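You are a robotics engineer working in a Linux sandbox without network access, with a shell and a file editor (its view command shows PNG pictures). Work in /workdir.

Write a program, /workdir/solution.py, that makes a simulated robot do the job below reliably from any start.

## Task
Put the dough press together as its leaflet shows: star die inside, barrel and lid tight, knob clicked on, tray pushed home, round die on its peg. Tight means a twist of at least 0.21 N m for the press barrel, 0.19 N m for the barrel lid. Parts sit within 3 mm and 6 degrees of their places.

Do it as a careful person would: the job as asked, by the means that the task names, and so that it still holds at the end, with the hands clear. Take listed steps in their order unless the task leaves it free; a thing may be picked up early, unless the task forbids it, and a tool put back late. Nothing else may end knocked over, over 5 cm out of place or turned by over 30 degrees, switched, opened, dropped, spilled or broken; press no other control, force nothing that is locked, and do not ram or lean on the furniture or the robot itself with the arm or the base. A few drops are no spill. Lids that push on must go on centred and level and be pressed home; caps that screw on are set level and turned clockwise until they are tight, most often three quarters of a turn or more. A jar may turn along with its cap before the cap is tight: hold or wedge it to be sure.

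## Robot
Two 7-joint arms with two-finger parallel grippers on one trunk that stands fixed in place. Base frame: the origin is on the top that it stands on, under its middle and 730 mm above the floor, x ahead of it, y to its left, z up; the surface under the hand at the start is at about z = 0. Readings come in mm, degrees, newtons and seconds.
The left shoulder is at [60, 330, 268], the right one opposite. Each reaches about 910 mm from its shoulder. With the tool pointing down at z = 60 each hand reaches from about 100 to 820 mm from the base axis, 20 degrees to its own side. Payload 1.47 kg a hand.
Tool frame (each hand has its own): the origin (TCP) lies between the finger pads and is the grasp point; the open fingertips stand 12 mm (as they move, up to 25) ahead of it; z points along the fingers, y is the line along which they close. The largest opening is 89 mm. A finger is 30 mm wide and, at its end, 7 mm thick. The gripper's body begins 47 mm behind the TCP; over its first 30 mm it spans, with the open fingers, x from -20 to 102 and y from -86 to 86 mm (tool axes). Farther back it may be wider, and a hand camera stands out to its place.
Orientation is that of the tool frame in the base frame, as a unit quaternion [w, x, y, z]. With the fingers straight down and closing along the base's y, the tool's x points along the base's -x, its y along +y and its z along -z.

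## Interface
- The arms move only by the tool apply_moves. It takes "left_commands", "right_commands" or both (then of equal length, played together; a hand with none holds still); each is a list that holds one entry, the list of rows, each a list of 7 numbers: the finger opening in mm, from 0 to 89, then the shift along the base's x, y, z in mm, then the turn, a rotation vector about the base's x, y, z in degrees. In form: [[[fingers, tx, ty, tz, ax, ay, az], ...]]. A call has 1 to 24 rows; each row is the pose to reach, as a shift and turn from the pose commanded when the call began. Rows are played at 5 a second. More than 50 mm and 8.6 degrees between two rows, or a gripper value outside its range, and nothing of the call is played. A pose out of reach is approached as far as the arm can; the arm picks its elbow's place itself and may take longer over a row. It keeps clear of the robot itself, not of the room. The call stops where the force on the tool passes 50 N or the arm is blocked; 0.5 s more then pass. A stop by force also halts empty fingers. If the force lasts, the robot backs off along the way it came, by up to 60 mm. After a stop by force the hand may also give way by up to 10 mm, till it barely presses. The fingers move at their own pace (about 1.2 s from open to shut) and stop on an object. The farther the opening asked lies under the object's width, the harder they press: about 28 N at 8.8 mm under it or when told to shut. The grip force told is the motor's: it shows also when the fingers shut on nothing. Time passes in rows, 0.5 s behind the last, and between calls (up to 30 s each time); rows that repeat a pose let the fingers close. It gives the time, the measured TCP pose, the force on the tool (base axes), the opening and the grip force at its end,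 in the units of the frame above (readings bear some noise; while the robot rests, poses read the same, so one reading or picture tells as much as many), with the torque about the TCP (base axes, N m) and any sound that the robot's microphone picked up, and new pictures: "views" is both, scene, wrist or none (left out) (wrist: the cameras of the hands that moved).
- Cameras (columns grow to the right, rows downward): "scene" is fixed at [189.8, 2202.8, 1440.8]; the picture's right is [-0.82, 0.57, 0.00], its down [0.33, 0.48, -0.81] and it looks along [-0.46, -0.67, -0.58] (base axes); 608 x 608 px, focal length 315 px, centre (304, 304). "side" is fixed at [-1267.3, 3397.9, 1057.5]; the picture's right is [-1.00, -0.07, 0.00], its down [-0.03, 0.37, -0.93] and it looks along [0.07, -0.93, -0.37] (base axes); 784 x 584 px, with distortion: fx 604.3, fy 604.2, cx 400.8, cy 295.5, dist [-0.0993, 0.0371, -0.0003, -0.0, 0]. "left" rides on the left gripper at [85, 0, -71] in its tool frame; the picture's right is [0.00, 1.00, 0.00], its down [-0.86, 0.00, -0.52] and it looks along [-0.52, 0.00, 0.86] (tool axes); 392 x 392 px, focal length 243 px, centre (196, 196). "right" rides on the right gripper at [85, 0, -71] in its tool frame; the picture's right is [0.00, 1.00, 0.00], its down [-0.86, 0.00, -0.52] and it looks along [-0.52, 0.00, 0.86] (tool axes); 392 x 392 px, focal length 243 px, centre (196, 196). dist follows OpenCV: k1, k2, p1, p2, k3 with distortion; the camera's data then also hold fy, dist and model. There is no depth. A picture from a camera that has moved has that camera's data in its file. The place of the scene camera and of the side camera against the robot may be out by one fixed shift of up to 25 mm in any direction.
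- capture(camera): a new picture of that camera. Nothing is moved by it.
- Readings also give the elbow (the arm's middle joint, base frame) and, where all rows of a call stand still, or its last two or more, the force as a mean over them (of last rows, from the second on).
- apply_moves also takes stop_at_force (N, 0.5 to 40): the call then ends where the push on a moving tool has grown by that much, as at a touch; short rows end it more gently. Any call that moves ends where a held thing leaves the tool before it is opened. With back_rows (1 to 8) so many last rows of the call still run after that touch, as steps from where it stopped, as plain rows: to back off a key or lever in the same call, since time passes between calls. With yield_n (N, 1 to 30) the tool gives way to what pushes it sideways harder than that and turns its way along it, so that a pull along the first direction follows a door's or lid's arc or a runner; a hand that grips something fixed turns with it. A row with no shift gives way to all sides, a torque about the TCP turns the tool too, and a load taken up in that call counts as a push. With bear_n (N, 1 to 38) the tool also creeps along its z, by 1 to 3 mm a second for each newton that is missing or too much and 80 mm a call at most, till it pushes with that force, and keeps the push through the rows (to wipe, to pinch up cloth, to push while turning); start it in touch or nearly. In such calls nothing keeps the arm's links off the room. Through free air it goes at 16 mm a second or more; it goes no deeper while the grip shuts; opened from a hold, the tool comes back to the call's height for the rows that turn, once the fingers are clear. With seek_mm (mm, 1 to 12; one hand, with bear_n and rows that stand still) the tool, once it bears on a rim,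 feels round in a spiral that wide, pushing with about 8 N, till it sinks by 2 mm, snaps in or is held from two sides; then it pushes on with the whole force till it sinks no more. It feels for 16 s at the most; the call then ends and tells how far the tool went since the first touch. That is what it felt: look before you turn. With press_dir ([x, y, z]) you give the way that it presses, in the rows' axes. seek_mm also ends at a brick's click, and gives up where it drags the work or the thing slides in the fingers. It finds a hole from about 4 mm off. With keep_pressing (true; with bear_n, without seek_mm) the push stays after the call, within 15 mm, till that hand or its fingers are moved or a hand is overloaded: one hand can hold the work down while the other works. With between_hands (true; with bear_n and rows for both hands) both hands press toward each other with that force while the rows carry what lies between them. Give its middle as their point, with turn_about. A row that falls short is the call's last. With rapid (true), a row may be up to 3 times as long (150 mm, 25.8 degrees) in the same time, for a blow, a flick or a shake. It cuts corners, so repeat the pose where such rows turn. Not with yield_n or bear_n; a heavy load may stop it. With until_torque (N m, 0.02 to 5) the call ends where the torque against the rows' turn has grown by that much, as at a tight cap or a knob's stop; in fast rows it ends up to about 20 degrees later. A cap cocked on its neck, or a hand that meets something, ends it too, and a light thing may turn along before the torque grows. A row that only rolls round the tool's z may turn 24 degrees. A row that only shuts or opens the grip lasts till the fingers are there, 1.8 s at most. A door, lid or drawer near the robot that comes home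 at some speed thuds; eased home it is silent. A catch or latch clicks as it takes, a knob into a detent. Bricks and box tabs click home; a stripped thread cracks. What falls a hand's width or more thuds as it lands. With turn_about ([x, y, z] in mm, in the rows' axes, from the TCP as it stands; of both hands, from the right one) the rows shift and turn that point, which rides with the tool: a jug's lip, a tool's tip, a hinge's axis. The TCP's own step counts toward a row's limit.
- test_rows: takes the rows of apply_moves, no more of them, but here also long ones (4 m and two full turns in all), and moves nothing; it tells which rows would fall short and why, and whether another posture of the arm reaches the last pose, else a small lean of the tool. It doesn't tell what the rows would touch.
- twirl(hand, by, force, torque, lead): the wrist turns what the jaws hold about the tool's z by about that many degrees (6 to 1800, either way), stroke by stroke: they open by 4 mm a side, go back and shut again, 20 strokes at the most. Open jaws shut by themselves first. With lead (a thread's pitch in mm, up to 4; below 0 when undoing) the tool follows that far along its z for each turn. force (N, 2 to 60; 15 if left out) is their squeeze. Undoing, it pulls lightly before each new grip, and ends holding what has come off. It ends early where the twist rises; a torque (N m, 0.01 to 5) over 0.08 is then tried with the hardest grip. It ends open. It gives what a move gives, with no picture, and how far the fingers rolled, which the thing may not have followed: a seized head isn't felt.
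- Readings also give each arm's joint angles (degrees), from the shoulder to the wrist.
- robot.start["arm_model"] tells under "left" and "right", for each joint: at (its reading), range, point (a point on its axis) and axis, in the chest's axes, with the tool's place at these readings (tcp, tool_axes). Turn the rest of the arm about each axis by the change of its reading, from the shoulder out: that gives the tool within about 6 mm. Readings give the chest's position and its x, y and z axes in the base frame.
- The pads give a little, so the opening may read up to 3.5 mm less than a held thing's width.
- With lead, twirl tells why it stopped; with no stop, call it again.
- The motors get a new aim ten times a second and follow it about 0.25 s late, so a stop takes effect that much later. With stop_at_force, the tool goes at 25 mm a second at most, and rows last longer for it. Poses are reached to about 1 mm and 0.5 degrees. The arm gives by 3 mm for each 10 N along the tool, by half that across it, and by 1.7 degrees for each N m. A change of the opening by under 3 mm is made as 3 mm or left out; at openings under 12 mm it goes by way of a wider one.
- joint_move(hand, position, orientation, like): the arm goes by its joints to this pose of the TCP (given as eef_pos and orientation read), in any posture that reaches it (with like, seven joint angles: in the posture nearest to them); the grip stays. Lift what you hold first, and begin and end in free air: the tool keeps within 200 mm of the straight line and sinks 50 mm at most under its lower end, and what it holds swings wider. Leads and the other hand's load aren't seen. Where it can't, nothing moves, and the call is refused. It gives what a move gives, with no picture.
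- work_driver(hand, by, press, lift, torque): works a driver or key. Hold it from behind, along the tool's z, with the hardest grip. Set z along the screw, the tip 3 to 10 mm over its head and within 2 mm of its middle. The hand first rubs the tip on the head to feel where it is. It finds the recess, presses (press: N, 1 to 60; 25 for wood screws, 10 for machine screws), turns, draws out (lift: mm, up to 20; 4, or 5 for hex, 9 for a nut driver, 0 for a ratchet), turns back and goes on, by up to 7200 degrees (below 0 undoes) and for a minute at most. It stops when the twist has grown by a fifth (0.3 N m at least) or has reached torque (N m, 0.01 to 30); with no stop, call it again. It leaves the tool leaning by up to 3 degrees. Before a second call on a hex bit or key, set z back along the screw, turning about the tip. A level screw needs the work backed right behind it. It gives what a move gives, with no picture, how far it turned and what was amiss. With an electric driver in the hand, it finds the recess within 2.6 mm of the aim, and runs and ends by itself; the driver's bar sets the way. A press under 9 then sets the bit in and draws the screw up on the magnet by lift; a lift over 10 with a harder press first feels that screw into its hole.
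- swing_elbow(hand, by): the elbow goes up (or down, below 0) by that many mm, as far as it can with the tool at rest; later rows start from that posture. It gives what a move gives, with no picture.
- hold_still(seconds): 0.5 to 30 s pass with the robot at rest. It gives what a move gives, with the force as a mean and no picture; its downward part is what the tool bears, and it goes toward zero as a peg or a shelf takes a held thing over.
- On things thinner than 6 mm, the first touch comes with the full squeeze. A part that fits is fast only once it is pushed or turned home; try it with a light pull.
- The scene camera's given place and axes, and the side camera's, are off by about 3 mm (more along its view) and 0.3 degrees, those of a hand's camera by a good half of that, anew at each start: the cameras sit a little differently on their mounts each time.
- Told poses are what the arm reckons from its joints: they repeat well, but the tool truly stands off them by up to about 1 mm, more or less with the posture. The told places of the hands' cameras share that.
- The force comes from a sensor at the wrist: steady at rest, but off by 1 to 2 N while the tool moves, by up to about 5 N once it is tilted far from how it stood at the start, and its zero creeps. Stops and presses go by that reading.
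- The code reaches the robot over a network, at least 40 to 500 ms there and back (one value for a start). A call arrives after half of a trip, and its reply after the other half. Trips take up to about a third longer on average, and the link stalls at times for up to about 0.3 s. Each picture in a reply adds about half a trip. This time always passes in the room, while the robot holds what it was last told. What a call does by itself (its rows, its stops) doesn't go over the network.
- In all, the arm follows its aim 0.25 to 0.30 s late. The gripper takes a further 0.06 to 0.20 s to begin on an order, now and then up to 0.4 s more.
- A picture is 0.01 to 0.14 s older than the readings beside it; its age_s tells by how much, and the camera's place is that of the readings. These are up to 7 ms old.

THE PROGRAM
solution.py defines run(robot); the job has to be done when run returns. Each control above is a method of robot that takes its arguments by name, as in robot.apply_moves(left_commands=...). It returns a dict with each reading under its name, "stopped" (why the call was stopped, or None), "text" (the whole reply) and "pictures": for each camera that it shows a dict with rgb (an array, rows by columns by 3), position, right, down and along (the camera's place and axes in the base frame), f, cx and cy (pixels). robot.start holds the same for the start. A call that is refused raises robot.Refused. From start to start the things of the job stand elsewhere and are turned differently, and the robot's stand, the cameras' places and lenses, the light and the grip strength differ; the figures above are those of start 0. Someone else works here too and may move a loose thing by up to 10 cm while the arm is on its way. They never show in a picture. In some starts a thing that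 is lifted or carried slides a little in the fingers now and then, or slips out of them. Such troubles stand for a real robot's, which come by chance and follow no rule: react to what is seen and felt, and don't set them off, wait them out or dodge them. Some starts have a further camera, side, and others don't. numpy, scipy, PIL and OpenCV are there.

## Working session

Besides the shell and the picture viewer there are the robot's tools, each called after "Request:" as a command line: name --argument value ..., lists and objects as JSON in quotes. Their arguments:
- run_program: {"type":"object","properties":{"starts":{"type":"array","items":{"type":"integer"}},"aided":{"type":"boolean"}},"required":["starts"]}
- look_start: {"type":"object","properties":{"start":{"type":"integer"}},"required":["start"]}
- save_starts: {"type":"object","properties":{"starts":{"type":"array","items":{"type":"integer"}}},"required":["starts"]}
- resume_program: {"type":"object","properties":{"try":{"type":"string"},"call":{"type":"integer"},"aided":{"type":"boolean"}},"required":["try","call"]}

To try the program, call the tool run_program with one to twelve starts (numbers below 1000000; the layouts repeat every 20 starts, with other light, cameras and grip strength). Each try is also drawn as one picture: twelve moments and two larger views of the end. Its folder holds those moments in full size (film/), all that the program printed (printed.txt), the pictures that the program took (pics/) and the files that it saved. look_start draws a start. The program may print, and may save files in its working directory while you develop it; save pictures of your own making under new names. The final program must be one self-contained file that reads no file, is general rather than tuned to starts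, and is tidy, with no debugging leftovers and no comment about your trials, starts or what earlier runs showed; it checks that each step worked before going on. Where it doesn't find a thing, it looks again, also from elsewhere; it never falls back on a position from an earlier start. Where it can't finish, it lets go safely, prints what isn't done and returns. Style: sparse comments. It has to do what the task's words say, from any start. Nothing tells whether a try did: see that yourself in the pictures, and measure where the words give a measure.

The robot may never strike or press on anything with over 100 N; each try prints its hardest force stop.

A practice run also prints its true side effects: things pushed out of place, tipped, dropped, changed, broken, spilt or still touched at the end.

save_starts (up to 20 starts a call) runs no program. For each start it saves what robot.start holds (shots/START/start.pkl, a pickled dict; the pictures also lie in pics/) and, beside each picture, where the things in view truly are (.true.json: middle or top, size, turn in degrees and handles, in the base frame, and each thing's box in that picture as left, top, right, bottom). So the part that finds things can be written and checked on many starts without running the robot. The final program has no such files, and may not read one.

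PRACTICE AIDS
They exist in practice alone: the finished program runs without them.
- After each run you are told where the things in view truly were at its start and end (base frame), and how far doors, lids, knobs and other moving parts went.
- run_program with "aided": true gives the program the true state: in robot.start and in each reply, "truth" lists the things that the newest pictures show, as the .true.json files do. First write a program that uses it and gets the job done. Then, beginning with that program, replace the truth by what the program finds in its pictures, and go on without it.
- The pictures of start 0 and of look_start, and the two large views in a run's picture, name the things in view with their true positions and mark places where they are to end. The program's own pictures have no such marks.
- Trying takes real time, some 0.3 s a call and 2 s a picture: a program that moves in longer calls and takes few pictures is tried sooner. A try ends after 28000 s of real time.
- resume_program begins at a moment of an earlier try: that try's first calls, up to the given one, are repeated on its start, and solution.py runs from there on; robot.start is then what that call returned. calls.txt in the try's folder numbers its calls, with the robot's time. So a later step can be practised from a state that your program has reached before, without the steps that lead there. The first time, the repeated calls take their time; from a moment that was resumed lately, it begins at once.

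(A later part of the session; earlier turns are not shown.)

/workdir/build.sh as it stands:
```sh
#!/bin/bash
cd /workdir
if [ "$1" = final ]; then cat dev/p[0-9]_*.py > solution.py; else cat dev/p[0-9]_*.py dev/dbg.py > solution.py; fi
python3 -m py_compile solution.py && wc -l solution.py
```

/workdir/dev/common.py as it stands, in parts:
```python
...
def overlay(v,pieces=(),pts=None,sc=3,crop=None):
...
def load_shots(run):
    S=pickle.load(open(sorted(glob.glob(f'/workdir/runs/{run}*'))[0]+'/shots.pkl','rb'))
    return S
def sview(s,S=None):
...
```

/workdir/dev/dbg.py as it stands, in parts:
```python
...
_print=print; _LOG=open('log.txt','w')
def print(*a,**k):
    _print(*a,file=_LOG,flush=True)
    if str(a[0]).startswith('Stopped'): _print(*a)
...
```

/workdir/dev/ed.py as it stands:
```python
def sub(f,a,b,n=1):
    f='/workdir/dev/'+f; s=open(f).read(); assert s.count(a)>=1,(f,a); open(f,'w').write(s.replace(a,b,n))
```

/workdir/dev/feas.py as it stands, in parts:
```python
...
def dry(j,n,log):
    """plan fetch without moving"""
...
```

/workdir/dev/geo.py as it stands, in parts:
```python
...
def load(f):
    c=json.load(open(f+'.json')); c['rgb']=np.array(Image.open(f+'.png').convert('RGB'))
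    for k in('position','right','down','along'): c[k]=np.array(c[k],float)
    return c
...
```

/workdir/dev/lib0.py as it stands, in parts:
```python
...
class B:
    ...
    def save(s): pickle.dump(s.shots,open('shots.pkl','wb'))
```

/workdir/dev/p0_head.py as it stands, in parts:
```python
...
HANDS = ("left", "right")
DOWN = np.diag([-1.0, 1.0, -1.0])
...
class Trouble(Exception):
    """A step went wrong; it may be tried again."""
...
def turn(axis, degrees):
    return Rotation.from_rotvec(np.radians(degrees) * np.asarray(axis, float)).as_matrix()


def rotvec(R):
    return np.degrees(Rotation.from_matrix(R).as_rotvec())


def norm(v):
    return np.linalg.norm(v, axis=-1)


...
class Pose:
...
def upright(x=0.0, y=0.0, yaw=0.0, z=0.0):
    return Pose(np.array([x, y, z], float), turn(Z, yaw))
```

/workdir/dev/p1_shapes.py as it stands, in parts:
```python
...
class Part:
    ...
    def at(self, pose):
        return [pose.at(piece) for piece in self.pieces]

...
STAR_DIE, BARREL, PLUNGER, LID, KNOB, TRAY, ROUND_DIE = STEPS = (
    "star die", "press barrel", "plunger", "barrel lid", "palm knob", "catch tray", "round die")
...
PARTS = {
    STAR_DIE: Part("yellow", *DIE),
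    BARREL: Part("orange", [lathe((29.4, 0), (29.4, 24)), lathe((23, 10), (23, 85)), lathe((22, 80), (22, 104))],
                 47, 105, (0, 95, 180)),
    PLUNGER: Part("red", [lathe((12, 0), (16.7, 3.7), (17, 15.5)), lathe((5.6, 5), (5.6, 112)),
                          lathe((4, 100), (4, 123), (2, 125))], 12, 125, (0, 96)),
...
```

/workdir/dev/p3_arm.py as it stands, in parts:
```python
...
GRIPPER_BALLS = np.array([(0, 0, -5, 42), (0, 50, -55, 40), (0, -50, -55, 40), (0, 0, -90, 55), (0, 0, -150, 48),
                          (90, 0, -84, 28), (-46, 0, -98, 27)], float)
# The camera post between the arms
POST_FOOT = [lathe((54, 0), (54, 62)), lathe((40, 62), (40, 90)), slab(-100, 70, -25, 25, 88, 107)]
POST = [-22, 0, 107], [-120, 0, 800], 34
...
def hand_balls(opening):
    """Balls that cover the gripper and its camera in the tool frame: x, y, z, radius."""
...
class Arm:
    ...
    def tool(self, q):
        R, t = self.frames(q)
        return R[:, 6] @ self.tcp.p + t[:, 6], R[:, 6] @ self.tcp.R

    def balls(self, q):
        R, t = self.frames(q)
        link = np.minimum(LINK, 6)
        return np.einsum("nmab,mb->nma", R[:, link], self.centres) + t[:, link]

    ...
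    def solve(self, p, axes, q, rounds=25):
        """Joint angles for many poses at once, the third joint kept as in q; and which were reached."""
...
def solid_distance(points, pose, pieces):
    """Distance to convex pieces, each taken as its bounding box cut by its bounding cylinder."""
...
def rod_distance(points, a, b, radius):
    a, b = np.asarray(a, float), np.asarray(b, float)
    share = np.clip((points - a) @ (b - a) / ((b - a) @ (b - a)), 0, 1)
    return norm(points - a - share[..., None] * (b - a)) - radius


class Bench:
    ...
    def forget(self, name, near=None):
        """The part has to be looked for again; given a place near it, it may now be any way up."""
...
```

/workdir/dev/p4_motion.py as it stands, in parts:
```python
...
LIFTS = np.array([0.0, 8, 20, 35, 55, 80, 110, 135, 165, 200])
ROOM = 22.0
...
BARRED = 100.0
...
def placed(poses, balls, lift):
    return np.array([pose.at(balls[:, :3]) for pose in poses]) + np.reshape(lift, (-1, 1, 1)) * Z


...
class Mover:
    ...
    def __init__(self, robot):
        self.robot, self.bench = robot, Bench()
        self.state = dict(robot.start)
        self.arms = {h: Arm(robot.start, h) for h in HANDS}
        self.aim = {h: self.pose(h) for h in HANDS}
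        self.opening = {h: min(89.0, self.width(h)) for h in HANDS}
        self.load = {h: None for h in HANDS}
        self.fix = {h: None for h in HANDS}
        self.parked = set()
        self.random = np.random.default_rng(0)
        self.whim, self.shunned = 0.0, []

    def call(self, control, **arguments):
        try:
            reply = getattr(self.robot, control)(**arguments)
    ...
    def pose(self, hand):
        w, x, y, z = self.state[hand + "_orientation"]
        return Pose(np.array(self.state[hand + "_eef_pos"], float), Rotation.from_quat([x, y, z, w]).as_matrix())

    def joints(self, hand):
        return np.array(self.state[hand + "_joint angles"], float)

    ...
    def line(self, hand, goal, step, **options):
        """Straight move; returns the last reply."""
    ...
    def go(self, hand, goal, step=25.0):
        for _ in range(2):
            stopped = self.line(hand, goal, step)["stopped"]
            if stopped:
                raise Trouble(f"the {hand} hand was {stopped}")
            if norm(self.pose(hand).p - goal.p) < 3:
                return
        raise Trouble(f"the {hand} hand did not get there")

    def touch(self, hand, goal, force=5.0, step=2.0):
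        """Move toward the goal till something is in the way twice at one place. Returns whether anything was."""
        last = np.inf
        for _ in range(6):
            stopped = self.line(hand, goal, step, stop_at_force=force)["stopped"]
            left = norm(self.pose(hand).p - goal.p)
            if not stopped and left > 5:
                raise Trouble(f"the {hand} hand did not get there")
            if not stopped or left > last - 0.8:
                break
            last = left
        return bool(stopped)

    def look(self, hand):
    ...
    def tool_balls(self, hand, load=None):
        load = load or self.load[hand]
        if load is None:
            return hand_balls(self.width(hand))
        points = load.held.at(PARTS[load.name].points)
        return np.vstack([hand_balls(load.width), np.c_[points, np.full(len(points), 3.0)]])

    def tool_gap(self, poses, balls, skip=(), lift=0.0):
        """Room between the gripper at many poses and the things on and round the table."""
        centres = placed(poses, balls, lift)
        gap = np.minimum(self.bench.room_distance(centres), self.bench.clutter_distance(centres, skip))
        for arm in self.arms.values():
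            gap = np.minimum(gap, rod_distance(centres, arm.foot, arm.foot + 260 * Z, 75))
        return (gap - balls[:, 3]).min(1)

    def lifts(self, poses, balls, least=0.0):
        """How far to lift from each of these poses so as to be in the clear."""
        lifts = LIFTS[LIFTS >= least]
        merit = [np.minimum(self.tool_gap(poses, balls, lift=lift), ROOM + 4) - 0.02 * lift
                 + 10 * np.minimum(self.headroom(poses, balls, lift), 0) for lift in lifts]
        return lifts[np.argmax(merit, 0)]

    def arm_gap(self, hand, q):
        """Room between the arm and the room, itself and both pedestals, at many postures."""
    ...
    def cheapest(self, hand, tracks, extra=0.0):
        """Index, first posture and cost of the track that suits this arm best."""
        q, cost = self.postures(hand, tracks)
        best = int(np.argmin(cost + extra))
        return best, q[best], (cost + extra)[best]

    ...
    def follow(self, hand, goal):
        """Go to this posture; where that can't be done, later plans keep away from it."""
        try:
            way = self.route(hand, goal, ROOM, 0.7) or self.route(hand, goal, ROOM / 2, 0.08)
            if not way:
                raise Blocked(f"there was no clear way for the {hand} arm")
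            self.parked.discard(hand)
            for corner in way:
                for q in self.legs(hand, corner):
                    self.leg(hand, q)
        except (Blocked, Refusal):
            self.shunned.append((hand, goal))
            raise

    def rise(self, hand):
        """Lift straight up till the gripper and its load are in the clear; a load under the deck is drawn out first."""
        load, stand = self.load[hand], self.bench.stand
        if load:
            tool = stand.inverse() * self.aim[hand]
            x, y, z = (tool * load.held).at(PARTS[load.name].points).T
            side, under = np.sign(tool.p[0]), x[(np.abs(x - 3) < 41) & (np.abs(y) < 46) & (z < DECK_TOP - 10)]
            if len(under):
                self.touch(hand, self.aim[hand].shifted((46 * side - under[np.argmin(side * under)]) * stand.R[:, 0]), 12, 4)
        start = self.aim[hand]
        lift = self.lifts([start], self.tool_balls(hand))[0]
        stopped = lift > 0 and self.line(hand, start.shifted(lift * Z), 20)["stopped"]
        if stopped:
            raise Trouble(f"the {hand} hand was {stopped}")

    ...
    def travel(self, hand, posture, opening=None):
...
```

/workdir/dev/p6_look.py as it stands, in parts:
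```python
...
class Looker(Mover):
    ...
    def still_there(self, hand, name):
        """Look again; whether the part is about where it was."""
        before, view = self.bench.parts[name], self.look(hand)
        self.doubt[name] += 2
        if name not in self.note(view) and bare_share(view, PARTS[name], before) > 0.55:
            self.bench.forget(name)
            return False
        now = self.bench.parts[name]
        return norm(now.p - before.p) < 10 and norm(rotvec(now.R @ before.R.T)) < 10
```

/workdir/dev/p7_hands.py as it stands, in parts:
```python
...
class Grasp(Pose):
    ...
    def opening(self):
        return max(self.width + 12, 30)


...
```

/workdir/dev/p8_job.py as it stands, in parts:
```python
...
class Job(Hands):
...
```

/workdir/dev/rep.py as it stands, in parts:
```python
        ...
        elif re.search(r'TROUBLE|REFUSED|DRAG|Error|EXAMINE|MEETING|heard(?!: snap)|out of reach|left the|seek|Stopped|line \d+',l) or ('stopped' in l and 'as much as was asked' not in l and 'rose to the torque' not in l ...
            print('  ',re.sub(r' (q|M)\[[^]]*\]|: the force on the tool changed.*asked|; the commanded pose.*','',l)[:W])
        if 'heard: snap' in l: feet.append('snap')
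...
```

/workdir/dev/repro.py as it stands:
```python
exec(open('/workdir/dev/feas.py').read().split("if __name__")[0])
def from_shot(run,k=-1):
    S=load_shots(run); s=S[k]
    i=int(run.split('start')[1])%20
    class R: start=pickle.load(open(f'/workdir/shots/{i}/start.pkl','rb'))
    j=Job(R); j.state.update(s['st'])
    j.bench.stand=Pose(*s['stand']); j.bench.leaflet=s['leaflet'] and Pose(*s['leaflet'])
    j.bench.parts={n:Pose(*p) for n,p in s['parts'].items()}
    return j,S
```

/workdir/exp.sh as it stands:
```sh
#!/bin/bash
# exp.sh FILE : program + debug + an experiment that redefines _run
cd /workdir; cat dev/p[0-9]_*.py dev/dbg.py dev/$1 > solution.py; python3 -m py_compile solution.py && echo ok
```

```bash
cd /workdir; f() { sed -E 's/ M\[[^]]*\]//; s/<(fetch|lower|screw_on|fit|straighten|locate)//g' | cut -c1-${1:-260}; }; grep -E "^(14[3-9]|15[0-4]) " runs/029_start62/log.txt | f 420; echo; grep -m1 -B9 "did not get there" runs/029_start63/log.txt | f 330; echo;  sed -n '1,/could not be taken/p' runs/029_start69/log.txt | grep -E "CHOOSE|TROUBLE|DRAG" | cut -c1-130 | tail -22
```

```text
143 t209.2 r grip<travel<pick<move  p[ 201.3 -106.5  245.1] tilt30.0 F[0.1 0.1 0.1] w70.7/0.0 q[21, -18, 25, 130, 14, 96, 11]
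144 t218.8 r leg<follow<travel<pick<move  p[ 132.2 -147.5  211.7] tilt31.0 F[0.3 0.4 0.2] w70.7/0.1 q[50, -28, 19, 144, 3, 93, 8] like-err0
145 t220.2 r leg<follow<travel<pick<move  p[ 107.8 -190.7  179.9] tilt35.2 F[-0.1  0.3  0.2] w70.7/0.2 q[79, -37, 13, 158, -8, 90, 4] like-err1
146 t221.2 r leg<follow<travel<pick<move  p[  42.  -220.3  149.8] tilt41.1 F[0.2 0.4 0.4] w70.7/0.0 q[94, -34, 24, 161, 0, 89, -1] like-err1
147 t222.2 r leg<follow<travel<pick<move  p[  35.2 -221.7  146.7] tilt46.4 F[-0.1  0.4  0.4] w70.7/0.1 q[100, -28, 26, 160, -3, 90, -3] like-err1
149 shot27 right still_there<pick<move
150 t224.7 r go<pick<move  p[  36.9 -223.1  107.7] tilt46.3 F[0.2 0.4 0.2] w70.7/0.0 q[98, -21, 28, 163, -4, 81, 0] !! right hand out of reach, approached as far as the arm can: row 3 (row 3: the arm would meet the robot's body; short by 16.0 mm and 0.0 degrees)
151 t225.5 r go<pick<move  p[  36.9 -223.2  107.9] tilt46.3 F[0.  0.2 0.4] w70.7/0.0 q[98, -21, 28, 163, -4, 81, 0] !! right hand out of reach, approached as far as the arm can: row 1 (row 1: the arm would meet the robot's body; short by 16.0 mm and 0.0 degrees)
153 t231.7 r rise<travel<look_at<hunt  p[  36.9 -223.3  281.5] tilt46.4 F[0.1 0.4 0.5] w70.7/0.1 q[106, -38, 16, 144, -7, 116, -8] !! the right upper arm leant on something, up to 70 N | stopped in row 11 (right hand): the arm was blocked (upper arm on something outside); the commanded pose is now the measured one

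364 t763.2 l grip<travel<push_home<slide_in  p[ 271.  -172.   189.8] tilt0.4 F[-0.2 -0.3  0. ] w0.0/22.4 q[63, 16, 5, 103, -2, 61, -111]
365 t764.7 r leg<follow<park<travel<push_home  p[ 244.1 -330.   480.6] tilt0.1 F[0.1 0.7 0. ] w0.0/22.4 q[0, -45, 0, 110, 0, 115, -92] like-err0
ROUTE 2 cpu0.5
366 t767.3 l leg<follow<travel<push_home<slide_in  p[308.1   7.6 174.8] tilt31.0 F[-0.4 -0.4  0.2] w0.0/22.7 q[65, 6, 0, 119, -24, 77, -72] like-err4
367 t769.2 l leg<follow<travel<push_home<slide_in  p[ 236.6 -170.6  164.6] tilt9.9 F[ 0.  -0.5  0.5] w0.0/22.4 q[68, 18, -1, 104, 10, 62, -28] like-err1
368 t771.1 l go<push_home<slide_in  p[ 237.  -170.6   85.1] tilt10.1 F[ 0.1 -0.6  0.5] w0.0/23.0 q[67, 24, 1, 109, 12, 51, -30]
369 t773.8 l touch<push_home<slide_in {'stop_at_force': 5.0} p[ 236.9 -170.4   55.2] tilt10.1 F[ 0.1 -0.5  1. ] w0.0/22.3 q[66, 28, 1, 110, 12, 47, -31]
370 t778.2 l touch<push_home<slide_in {'stop_at_force': 8} p[ 278.8 -171.3   51.4] tilt15.4 F[-1.6  0.4  1.1] w0.0/22.3 q[84, 27, -15, 116, -14, 34, -8] !! stopped in row 17 (left hand): the force on the tool changed by as much as was asked; the commanded pose now lies on the row's line, as far along as the tool got
371 t779.7 l touch<push_home<slide_in {'stop_at_force': 8} p[ 279.3 -171.3   51.4] tilt15.5 F[-8.9  1.6  2.3] w0.0/22.8 q[84, 27, -15, 116, -14, 34, -7]
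TROUBLE Trouble the left hand did not get there

CHOOSE star die [398.6 177.5   6. ] tilt 0 truth ([399.0, 177.0, 6.0], 0) right n24 cpu0.1
TROUBLE Awkward the press barrel does not stand on its foot
CHOOSE press barrel [ 348.  -324.9   26.8] tilt 95 truth ([348.0, -325.0, 27.0], 95) right n120 cpu1.0
CHOOSE press barrel [ 345.9 -318.4   52.5] tilt 0 truth ([348.0, -325.0, 27.0], 95) right n48 cpu0.3
TROUBLE Awkward the press barrel does not stand on its foot
CHOOSE press barrel [ 347.4 -325.    26.8] tilt 95 truth ([348.0, -325.0, 27.0], 95) right n120 cpu1.1
CHOOSE press barrel [ 345.9 -318.8   52.5] tilt 0 truth ([348.0, -325.0, 27.0], 95) right n48 cpu0.4
TROUBLE Awkward the press barrel does not stand on its foot
CHOOSE press barrel [ 347.6 -324.7   26.8] tilt 95 truth ([348.0, -325.0, 27.0], 95) right n120 cpu0.8
CHOOSE press barrel [ 346.  -318.5   52.5] tilt 0 truth ([348.0, -325.0, 27.0], 95) right n48 cpu0.4
TROUBLE Awkward the press barrel does not stand on its foot
CHOOSE press barrel [ 347.6 -324.8   26.8] tilt 95 truth ([348.0, -325.0, 27.0], 95) right n120 cpu0.8
CHOOSE press barrel [ 346.1 -318.5   52.5] tilt 0 truth ([348.0, -325.0, 27.0], 95) right n48 cpu0.5
TROUBLE Trouble the press barrel could not be taken
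```

```bash
cd /workdir; f() { sed -E 's/ M\[[^]]*\]//; s/<(fetch|lower|screw_on|fit|straighten|locate|slide_in)//g; s/the force on the tool changed.*//' | cut -c1-${1:-260}; }; grep -B3 "did not get there" runs/029_start63/log.txt | f 200 | sed -n 6,20p; cat > dev/x8.py <<'E'


def _run(robot):
    j=Job(robot); j.bench.stand=upright(370,30); j.bench.fitted=set(STEPS)
    def probe(hand,pose):
        a=j.aim[hand]
        r=robot.test_rows(**{hand+'_commands':[[[float(v) for v in (j.opening[hand],*(pose.p-a.p),*rotvec(pose.R@a.R.T))]]]})
        return r
    for p,lean in (((37,-223,37),46),((37,-223,130),46),((200,-223,37),0),((1200,0,0),0)):
        R=turn(Z,-80)@turn(Y,-lean)@DOWN@turn(Z,180)
        r=probe('right',Pose(np.array(p,float),R)); _print({k:v for k,v in r.items() if k in('text','stopped') or k not in robot.start})
E
./exp.sh x8.py
```

```text
416 t858.8 l touch<push_home {'stop_at_force': 5.0} p[ 271.2 -170.1   52.8] tilt10.1 F[-0.3 -0.4  0.1] w0.0/22.1 q[71, 26, -2, 114, -15, 37, -9]
417 t861.1 l touch<push_home {'stop_at_force': 8} p[ 278.7 -170.9   51.6] tilt15.8 F[-2.4 -0.1  0.8] w0.0/22.0 q[75, 26, -5, 115, -22, 35, -2] !! stopped in row 6 (left hand): 
418 t862.6 l touch<push_home {'stop_at_force': 8} p[ 279.3 -171.2   51.6] tilt15.7 F[-9.2  1.1  2.2] w0.0/22.8 q[75, 26, -5, 115, -22, 35, -2]
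TROUBLE Trouble the left hand did not get there
--
451 t919.2 l go<push_home  p[ 270.9 -170.2   82.3] tilt10.1 F[ 0.  -0.7  0.1] w0.0/22.5 q[27, 32, 48, 111, -44, 51, 10]
452 t921.9 l touch<push_home {'stop_at_force': 5.0} p[ 271.2 -170.2   52.3] tilt10.1 F[ 0.  -0.3  0.4] w0.0/23.0 q[29, 36, 45, 112, -48, 48, 12]
453 t924.0 l touch<push_home {'stop_at_force': 8} p[ 279.2 -171.    51.8] tilt15.4 F[-7.6  0.7  1.7] w0.0/22.5 q[32, 34, 42, 112, -53, 48, 17]
TROUBLE Trouble the left hand did not get there
--
488 t993.8 l touch<push_home {'stop_at_force': 5.0} p[ 270.3 -170.6   52.9] tilt10.1 F[ 0.3 -0.4 -0.1] w0.0/21.3 q[50, 28, 21, 113, -30, 41, 2]
489 t996.1 l touch<push_home {'stop_at_force': 8} p[ 278.3 -171.1   51.6] tilt15.6 F[-1.3 -0.1  0.3] w0.0/21.5 q[53, 28, 18, 114, -37, 40, 8] !! stopped in row 6 (left hand): 
490 t997.8 l touch<push_home {'stop_at_force': 8} p[ 278.9 -171.2   51.4] tilt15.4 F[-7.9  1.4  1.8] w0.0/21.2 q[53, 28, 18, 114, -37, 40, 8]
TROUBLE Trouble the left hand did not get there
--
ok
```

Request:
run_program --starts '[2]' --aided true

```text
start 2: the program ran to its end; ended at 1 s after 4 calls; force stops 0; side effects: none; picture: runs/030_start2/film.png
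truly, at the start (base frame, mm): star die middle [215.0, 63.0, 6.0], turned -129.0 degrees; plunger middle [467.0, 272.0, 63.0], turned 31.0 degrees; catch tray middle [206.0, 205.0, 13.0], turned -65.0 degrees; round die middle [456.0, -203.0, 6.0], turned -140.0 degrees; press barrel middle [226.0, -77.0, 27.0], turned -98.0 degrees; barrel lid middle [364.0, 199.0, 10.0], turned -157.0 degrees; palm knob middle [289.0, -326.0, 15.0], turned 155.0 degrees; dough press leaflet middle [613.0, -34.0, 133.0], turned -89.0 degrees
truly, at the end (base frame, mm): star die middle [215.0, 63.0, 6.0], turned -129.0 degrees; plunger middle [467.0, 272.0, 63.0], turned 31.0 degrees; catch tray middle [206.0, 205.0, 13.0], turned -65.0 degrees; round die middle [456.0, -203.0, 6.0], turned -140.0 degrees; press barrel middle [226.0, -77.0, 27.0], turned -98.0 degrees; barrel lid middle [364.0, 199.0, 10.0], turned -157.0 degrees; palm knob middle [289.0, -326.0, 15.0], turned 155.0 degrees; dough press leaflet middle [613.0, -34.0, 133.0], turned -89.0 degrees
{'stopped': None, 'text': 'right hand would fall short: row 1 (row 1: joint 7 at its end (1 is at the shoulder); short by 7.0 mm and 2.0 degrees; no clear posture reaches the last pose from here; it does with the tool turned by [2.0, -10.0, 11.0] degrees about the base axes)', 'right hand would fall short': 'row 1 (row 1: joint 7 at its end (1 is at the shoulder); short by 7.0 mm and 2.0 degrees; no clear posture reaches the last pose from here; it does with the tool turned by [2.0, -10.0, 11.0] degrees about the base axes)'}
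{'stopped': None, 'text': 'every row is in reach', 'every row is in reach': ''}
{'stopped': None, 'text': 'right hand would fall short: row 1 (row 1: joint 2, 7 at its end (1 is at the shoulder); short by 50.0 mm and 13.0 degrees; another posture of the arm reaches the last pose)', 'right hand would fall short': 'row 1 (row 1: joint 2, 7 at its end (1 is at the shoulder); short by 50.0 mm and 13.0 degrees; another posture of the arm reaches the last pose)'}
{'stopped': None, 'text': 'right hand would fall short: row 1 (row 1: joint 7 at its end (1 is at the shoulder); short by 577.0 mm and 60.0 degrees; no clear posture reaches the last pose from here)', 'right hand would fall short': 'row 1 (row 1: joint 7 at its end (1 is at the shoulder); short by 577.0 mm and 60.0 degrees; no clear posture reaches the last pose from here)'}
```

```bash
cd /workdir; cat > dev/x8.py <<'E'


def _run(robot):
    import re
    j=Job(robot); j.bench.stand=upright(470,30); j.bench.fitted=set(STEPS); out=[]
    j.bench.room_distance=lambda p:np.minimum(solid_distance(p,upright(),POST_FOOT),rod_distance(p,*POST))
    def probe(hand,poses):
        a=j.aim[hand]
        return robot.test_rows(**{hand+'_commands':[[[float(v) for v in (j.opening[hand],*(p.p-a.p),*rotvec(p.R@a.R.T))] for p in poses]]})['text']
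    for hand,foot,az in (('right','right',25),('left','right',60)):
      u=turn(Z,az)@X; c=j.arms[foot].foot
      for lean in (0,25,46):
        for roll in (0,90,180):
            R=turn(Z,az)@turn(Y,lean)@DOWN@turn(Z,roll)
            if (R[:,2]@u)>1e-6: R=turn(Z,az)@turn(Y,-lean)@DOWN@turn(Z,roll)
            _,q,cost=j.cheapest(hand,[[Pose(c+260*u+220*Z,R),Pose(c+200*u+60*Z,R)]])
            if cost>=BARRED: continue
            try: j.travel(hand,q)
            except Trouble: continue
            for op in (70,0):
              j.opening[hand]=op
              for z in (35,70,110,150):
                t=probe(hand,[Pose(c+260*u+z*Z,R),Pose(c+30*u+z*Z,R)])
                m=re.findall(r'row (\d+): (.*?); short by ([\d.]+)',t)
                out.append((hand,az,lean,roll,op,z,R,c,u,m,j.joints(hand)))
            j.opening[hand]=89
    _pk.dump(out,open('guard.pkl','wb'))
E
./exp.sh x8.py
```

```text
ok
```

Request:
run_program --starts '[2]' --aided true

```text
start 2: the program ran to its end; ended at 57 s after 82 calls; force stops 0; side effects: none; picture: runs/031_start2/film.png
truly, at the start (base frame, mm): star die middle [215.0, 63.0, 6.0], turned -129.0 degrees; plunger middle [467.0, 272.0, 63.0], turned 31.0 degrees; catch tray middle [206.0, 205.0, 13.0], turned -65.0 degrees; round die middle [456.0, -203.0, 6.0], turned -140.0 degrees; press barrel middle [226.0, -77.0, 27.0], turned -98.0 degrees; barrel lid middle [364.0, 199.0, 10.0], turned -157.0 degrees; palm knob middle [289.0, -326.0, 15.0], turned 155.0 degrees; dough press leaflet middle [613.0, -34.0, 133.0], turned -89.0 degrees
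truly, at the end (base frame, mm): star die middle [215.0, 63.0, 6.0], turned -129.0 degrees; plunger middle [467.0, 272.0, 63.0], turned 31.0 degrees; catch tray middle [206.0, 205.0, 13.0], turned -65.0 degrees; round die middle [456.0, -203.0, 6.0], turned -140.0 degrees; press barrel middle [226.0, -77.0, 27.0], turned -98.0 degrees; barrel lid middle [364.0, 199.0, 10.0], turned -157.0 degrees; palm knob middle [289.0, -326.0, 15.0], turned 155.0 degrees; dough press leaflet middle [613.0, -34.0, 133.0], turned -89.0 degrees
```

```bash
cd /workdir; python3 - <<'E'
import pickle,glob,itertools
O=pickle.load(open(sorted(glob.glob('runs/*/guard.pkl'))[-1],'rb'))
for k,g in itertools.groupby(O,key=lambda o:o[:5]):
    print(k,[(o[5],(o[9][0][0],round(30+float(o[9][0][2])),o[9][0][1][-14:]) if o[9] else None) for o in g])
E
```

```text
('right', 25, 25, 90, 70) [(35, ('2', 138, "e robot's body")), (70, ('2', 136, "e robot's body")), (110, ('2', 125, "e robot's body")), (150, ('2', 122, "e robot's body"))]
('right', 25, 25, 90, 0) [(35, ('2', 138, "e robot's body")), (70, ('2', 136, "e robot's body")), (110, ('2', 125, "e robot's body")), (150, ('2', 122, "e robot's body"))]
('right', 25, 25, 180, 70) [(35, ('2', 95, ' the shoulder)')), (70, ('2', 91, "e robot's body")), (110, ('2', 85, "e robot's body")), (150, ('2', 83, "e robot's body"))]
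('right', 25, 25, 180, 0) [(35, ('2', 95, ' the shoulder)')), (70, ('2', 91, "e robot's body")), (110, ('2', 85, "e robot's body")), (150, ('2', 83, "e robot's body"))]
('right', 25, 46, 90, 70) [(35, ('2', 128, "e robot's body")), (70, ('2', 115, "e robot's body")), (110, ('2', 115, "e robot's body")), (150, ('2', 113, "e robot's body"))]
('right', 25, 46, 90, 0) [(35, ('2', 128, "e robot's body")), (70, ('2', 115, "e robot's body")), (110, ('2', 115, "e robot's body")), (150, ('2', 113, "e robot's body"))]
('right', 25, 46, 180, 70) [(35, ('2', 90, "e robot's body")), (70, ('2', 90, "e robot's body")), (110, ('2', 77, "e robot's body")), (150, ('2', 78, "e robot's body"))]
('right', 25, 46, 180, 0) [(35, ('2', 90, "e robot's body")), (70, ('2', 90, "e robot's body")), (110, ('2', 77, "e robot's body")), (150, ('2', 78, "e robot's body"))]
('left', 60, 25, 180, 70) [(35, ('2', 88, ' the other arm')), (70, ('2', 96, ' the other arm')), (110, ('2', 133, ' the other arm')), (150, ('2', 152, ' the other arm'))]
('left', 60, 25, 180, 0) [(35, ('2', 88, ' the other arm')), (70, ('2', 96, ' the other arm')), (110, ('2', 133, ' the other arm')), (150, ('2', 152, ' the other arm'))]
('left', 60, 46, 0, 70) [(35, ('2', 89, "e robot's body")), (70, ('2', 89, "e robot's body")), (110, ('2', 151, ' the other arm')), (150, ('2', 159, ' the other arm'))]
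('left', 60, 46, 0, 0) [(35, ('2', 89, "e robot's body")), (70, ('2', 89, "e robot's body")), (110, ('2', 151, ' the other arm')), (150, ('2', 159, ' the other arm'))]
('left', 60, 46, 90, 70) [(35, ('2', 121, "e robot's body")), (70, ('2', 109, "e robot's body")), (110, ('2', 126, ' the other arm')), (150, ('2', 152, ' the other arm'))]
('left', 60, 46, 90, 0) [(35, ('2', 121, "e robot's body")), (70, ('2', 109, "e robot's body")), (110, ('2', 126, ' the other arm')), (150, ('2', 152, ' the other arm'))]
('left', 60, 46, 180, 70) [(35, ('2', 89, "e robot's body")), (70, ('2', 89, "e robot's body")), (110, ('2', 83, ' the other arm')), (150, ('2', 116, ' the other arm'))]
('left', 60, 46, 180, 0) [(35, ('2', 89, "e robot's body")), (70, ('2', 89, "e robot's body")), (110, ('2', 83, ' the other arm')), (150, ('2', 116, ' the other arm'))]
```

```bash
cd /workdir/dev; OMP_NUM_THREADS=1 python3 - <<'E'
exec(open('/workdir/dev/common.py').read())
O=pickle.load(open(sorted(glob.glob('/workdir/runs/*/guard.pkl'))[-1],'rb'))
B=hand_balls(89)
S=[(o[:6],Pose(o[7]+(30+float(o[9][0][2]))*o[8]+o[5]*Z,o[6]),o[7]) for o in O if o[9] and 'body' in o[9][0][1] and o[4]==70]
S.append((('case',),Pose(np.array([36.9,-223.1,107.7]),None),np.array([60,-330.,0])))
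class R: start=pickle.load(open('/workdir/shots/2/start.pkl','rb'))
j=Job(R); p,Rr=j.arms['right'].tool(np.array([98, -21, 28, 163, -4, 81, 0.])); S[-1]=(('case',),Pose(p[0],Rr[0]),S[-1][2])
for k,P,c in S:
    C=P.at(B[:,:3]); d=norm((C-c)[:,:2])-B[:,3]; i=d.argmin()
    G=P.at(GRIPPER_BALLS[:,:3]); g=norm((G-c)[:,:2])-GRIPPER_BALLS[:,3]
    print(k,'hand89 %.0f at z%.0f'%(d[i],C[i,2]),B[i].round(),'coarse %.0f'%g.min(),g.argmin())
print(j.arm_gap('right',np.array([[98, -21, 28, 163, -4, 81, 0.]])), Rr[0].round(2))
E
```

```text
('right', 25, 25, 90, 70, 35) hand89 81 at z131 [  0. -82. -68.  11.] coarse 76 2
('right', 25, 25, 90, 70, 70) hand89 79 at z166 [  0. -82. -68.  11.] coarse 74 2
('right', 25, 25, 90, 70, 110) hand89 68 at z206 [  0. -82. -68.  11.] coarse 63 2
('right', 25, 25, 90, 70, 150) hand89 65 at z246 [  0. -82. -68.  11.] coarse 60 2
('right', 25, 25, 180, 70, 70) hand89 65 at z178 [-46.   0. -98.  26.] coarse 51 0
('right', 25, 25, 180, 70, 110) hand89 59 at z218 [-46.   0. -98.  26.] coarse 45 0
('right', 25, 25, 180, 70, 150) hand89 57 at z258 [-46.   0. -98.  26.] coarse 43 0
('right', 25, 46, 90, 70, 35) hand89 85 at z64 [ -4. -48.   8.   4.] coarse 90 0
('right', 25, 46, 90, 70, 70) hand89 72 at z99 [  4. -48.   8.   4.] coarse 77 0
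('right', 25, 46, 90, 70, 110) hand89 72 at z139 [  4. -48.   8.   4.] coarse 77 0
('right', 25, 46, 90, 70, 150) hand89 70 at z179 [  4. -48.   8.   4.] coarse 75 0
('right', 25, 46, 180, 70, 35) hand89 86 at z38 [-12. -48.   8.   4.] coarse 52 0
('right', 25, 46, 180, 70, 70) hand89 86 at z73 [-12. -48.   8.   4.] coarse 52 0
('right', 25, 46, 180, 70, 110) hand89 75 at z113 [-12. -48.   8.   4.] coarse 39 0
('right', 25, 46, 180, 70, 150) hand89 76 at z153 [-12. -48.   8.   4.] coarse 40 0
('left', 60, 46, 0, 70, 35) hand89 62 at z158 [ 90.   0. -84.  25.] coarse 51 0
('left', 60, 46, 0, 70, 70) hand89 62 at z193 [ 90.   0. -84.  25.] coarse 51 0
('left', 60, 46, 90, 70, 35) hand89 78 at z64 [ -4. -48.   8.   4.] coarse 83 0
('left', 60, 46, 90, 70, 70) hand89 66 at z99 [ -4. -48.   8.   4.] coarse 71 0
('left', 60, 46, 180, 70, 35) hand89 85 at z38 [-12.  48.   8.   4.] coarse 51 0
('left', 60, 46, 180, 70, 70) hand89 85 at z73 [-12.  48.   8.   4.] coarse 51 0
('case',) hand89 76 at z100 [-12. -48.   8.   4.] coarse 67 0
[15.16] [[-0.31  0.77  0.55]
 [ 0.64  0.6  -0.48]
 [-0.7   0.21 -0.68]]
```

```bash
cd /workdir/dev; PYTHONPATH=. python3 - <<'E'
from ed import sub
sub('p4_motion.py','''            stopped = self.line(hand, goal, step, stop_at_force=force)["stopped"]
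            left = norm(self.pose(hand).p - goal.p)
            if not stopped and left > 5:
                raise Trouble(f"the {hand} hand did not get there")
            if not stopped or left > last - 0.8:
                break
            last = left
        return bool(stopped)
''','''            reply = self.line(hand, goal, step, stop_at_force=force)
            left = norm(self.pose(hand).p - goal.p)
            if "out of reach" in reply["text"] and left > 5:
                self.fall_short(hand)
            if not reply["stopped"] or left > last - 0.8:
                break
            last = left
        return bool(reply["stopped"]) or left > 5

    def fall_short(self, hand):
        self.shunned.append((hand, self.last_posture[hand]))
        raise Trouble(f"the {hand} hand did not get there")
''')
sub('p4_motion.py','''                return
        raise Trouble(f"the {hand} hand did not get there")

    def touch''','''                return
        self.fall_short(hand)

    def touch''')
sub('p4_motion.py','''        self.whim, self.shunned = 0.0, []

    def call''','''        self.whim, self.shunned = 0.0, []
        self.last_posture = {h: self.joints(h) for h in HANDS}

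    def call''')
sub('p4_motion.py','''            self.parked.discard(hand)
''','''            self.parked.discard(hand)
            self.last_posture[hand] = goal
''')
sub('p4_motion.py','''        for arm in self.arms.values():
            gap = np.minimum(gap, rod_distance(centres, arm.foot, arm.foot + 260 * Z, 75))
        return (gap - balls[:, 3]).min(1)
''','''        gap, tips = (gap - balls[:, 3]).min(1), placed(poses, OPEN_TIPS, lift)
        for foot in (arm.foot for arm in self.arms.values()):
            gap = np.min([gap, (rod_distance(centres, foot, foot + 260 * Z, 75) - balls[:, 3]).min(1),
                          rod_distance(tips, foot, foot + 100 * Z, 90).min(1)], 0)
        return gap
''')
sub('p3_arm.py','''# The camera post between''','''# The robot keeps its fingers off its own pedestals as if they were wide open
OPEN_TIPS = np.array([(x, y, 8) for x in (-12, 12) for y in (-48, 48)], float)
# The camera post between''')
sub('p4_motion.py','''        start = self.aim[hand]
        lift = self.lifts([start], self.tool_balls(hand))[0]
''','''        start, count = self.aim[hand], len(LIFTS)
        q, reached = self.arms[hand].solve(start.p + LIFTS[:, None] * Z, np.array([start.R] * count), [self.joints(hand)] * count)
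        gap = self.arm_gap(hand, q)
        most = LIFTS[np.logical_and.accumulate(reached & (gap > min(gap[0], ROOM) - 8))].max(initial=0)
        lift = min(self.lifts([start], self.tool_balls(hand))[0], most)
''')
sub('p4_motion.py','''"""Lift straight up till the gripper and its load are in the clear; a load under the deck is drawn out first."""''','''"""Lift straight up into the clear, as far as the arm has room; a load under the deck is drawn out first."""''')
sub('p6_look.py','''        now = self.bench.parts[name]
        return''','''        now = self.bench.parts[name]
        if abs(now.tilt - before.tilt) > 30:
            self.bench.forget(name, now.p)
        return''')
E
export OMP_NUM_THREADS=1; cat > t23.py <<'E'
exec(open('/workdir/dev/repro.py').read())
j,S=from_shot('029_start62',27); j.bench.fitted={STAR_DIE}; j.bench.tumbled.add(BARREL)
log=[]; print(dry(j,BARREL,log),log)
j,S=from_shot('029_start62',27); j.bench.fitted={STAR_DIE}; j.bench.forget(BARREL,np.array([26.,-204,0]))
q=np.array([98,-21,28,163,-4,81,0.]); p,R=j.arms['right'].tool(q); n=len(LIFTS)
qq,re=j.arms['right'].solve(p+LIFTS[:,None]*Z,np.array([R[0]]*n),[q]*n); print(j.arm_gap('right',qq).round(),re)
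S=load_shots('029_start69'); ims=[]
for k,s in enumerate(S[:40]):
    if 'still_there' in s['tag'] and 'press barrel' in s['parts'] and len(ims)<4 and k>12:
        v=sview(s); P=Pose(*s['parts'][BARREL]); ims.append(overlay(v,PARTS[BARREL].at(P),sc=1)); print(k,P.tilt)
Image.fromarray(np.hstack(ims)).save('/workdir/v/a.png')
E
python3 t23.py
```

```text
True ['r30:9+1', 'down4', 'r46:1+2', 'down3', 'r0:0+0']
[ 15.  15.  15.  15.  15.   6.  -8. -16. -23. -26.] [ True  True  True  True  True  True  True  True  True  True]
14 95.0
15 95.0
16 8.537736462515939e-07
17 95.0
```

View /workdir/v/a.png

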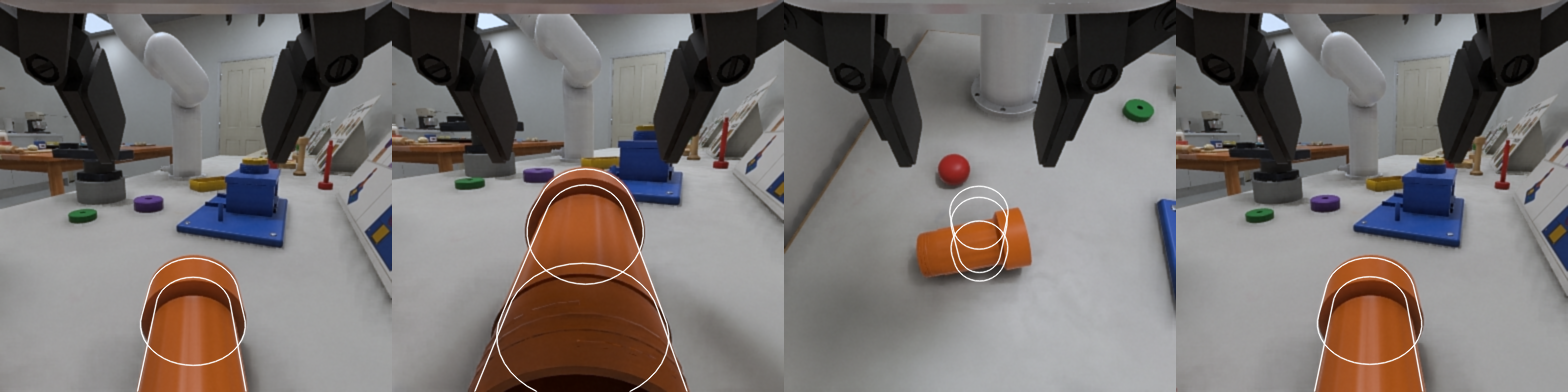

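```bash
cd /workdir; ./build.sh; cat > dev/endcheck.py <<'E'
import sys,glob,re,os
for d in sorted(glob.glob(f'/workdir/runs/{sys.argv[1]}*'),key=lambda d:int(d.split('start')[1])): print(d,os.listdir(d)); break
E
python3 dev/endcheck.py 029; head -c 600 runs/029_start60/printed.txt
```

```text
2005 solution.py
/workdir/runs/029_start60 ['log.txt', 'film', 'calls.txt', 'solution.py', 'printed.txt', 'shots.pkl', 'pics', 'film.png']
```

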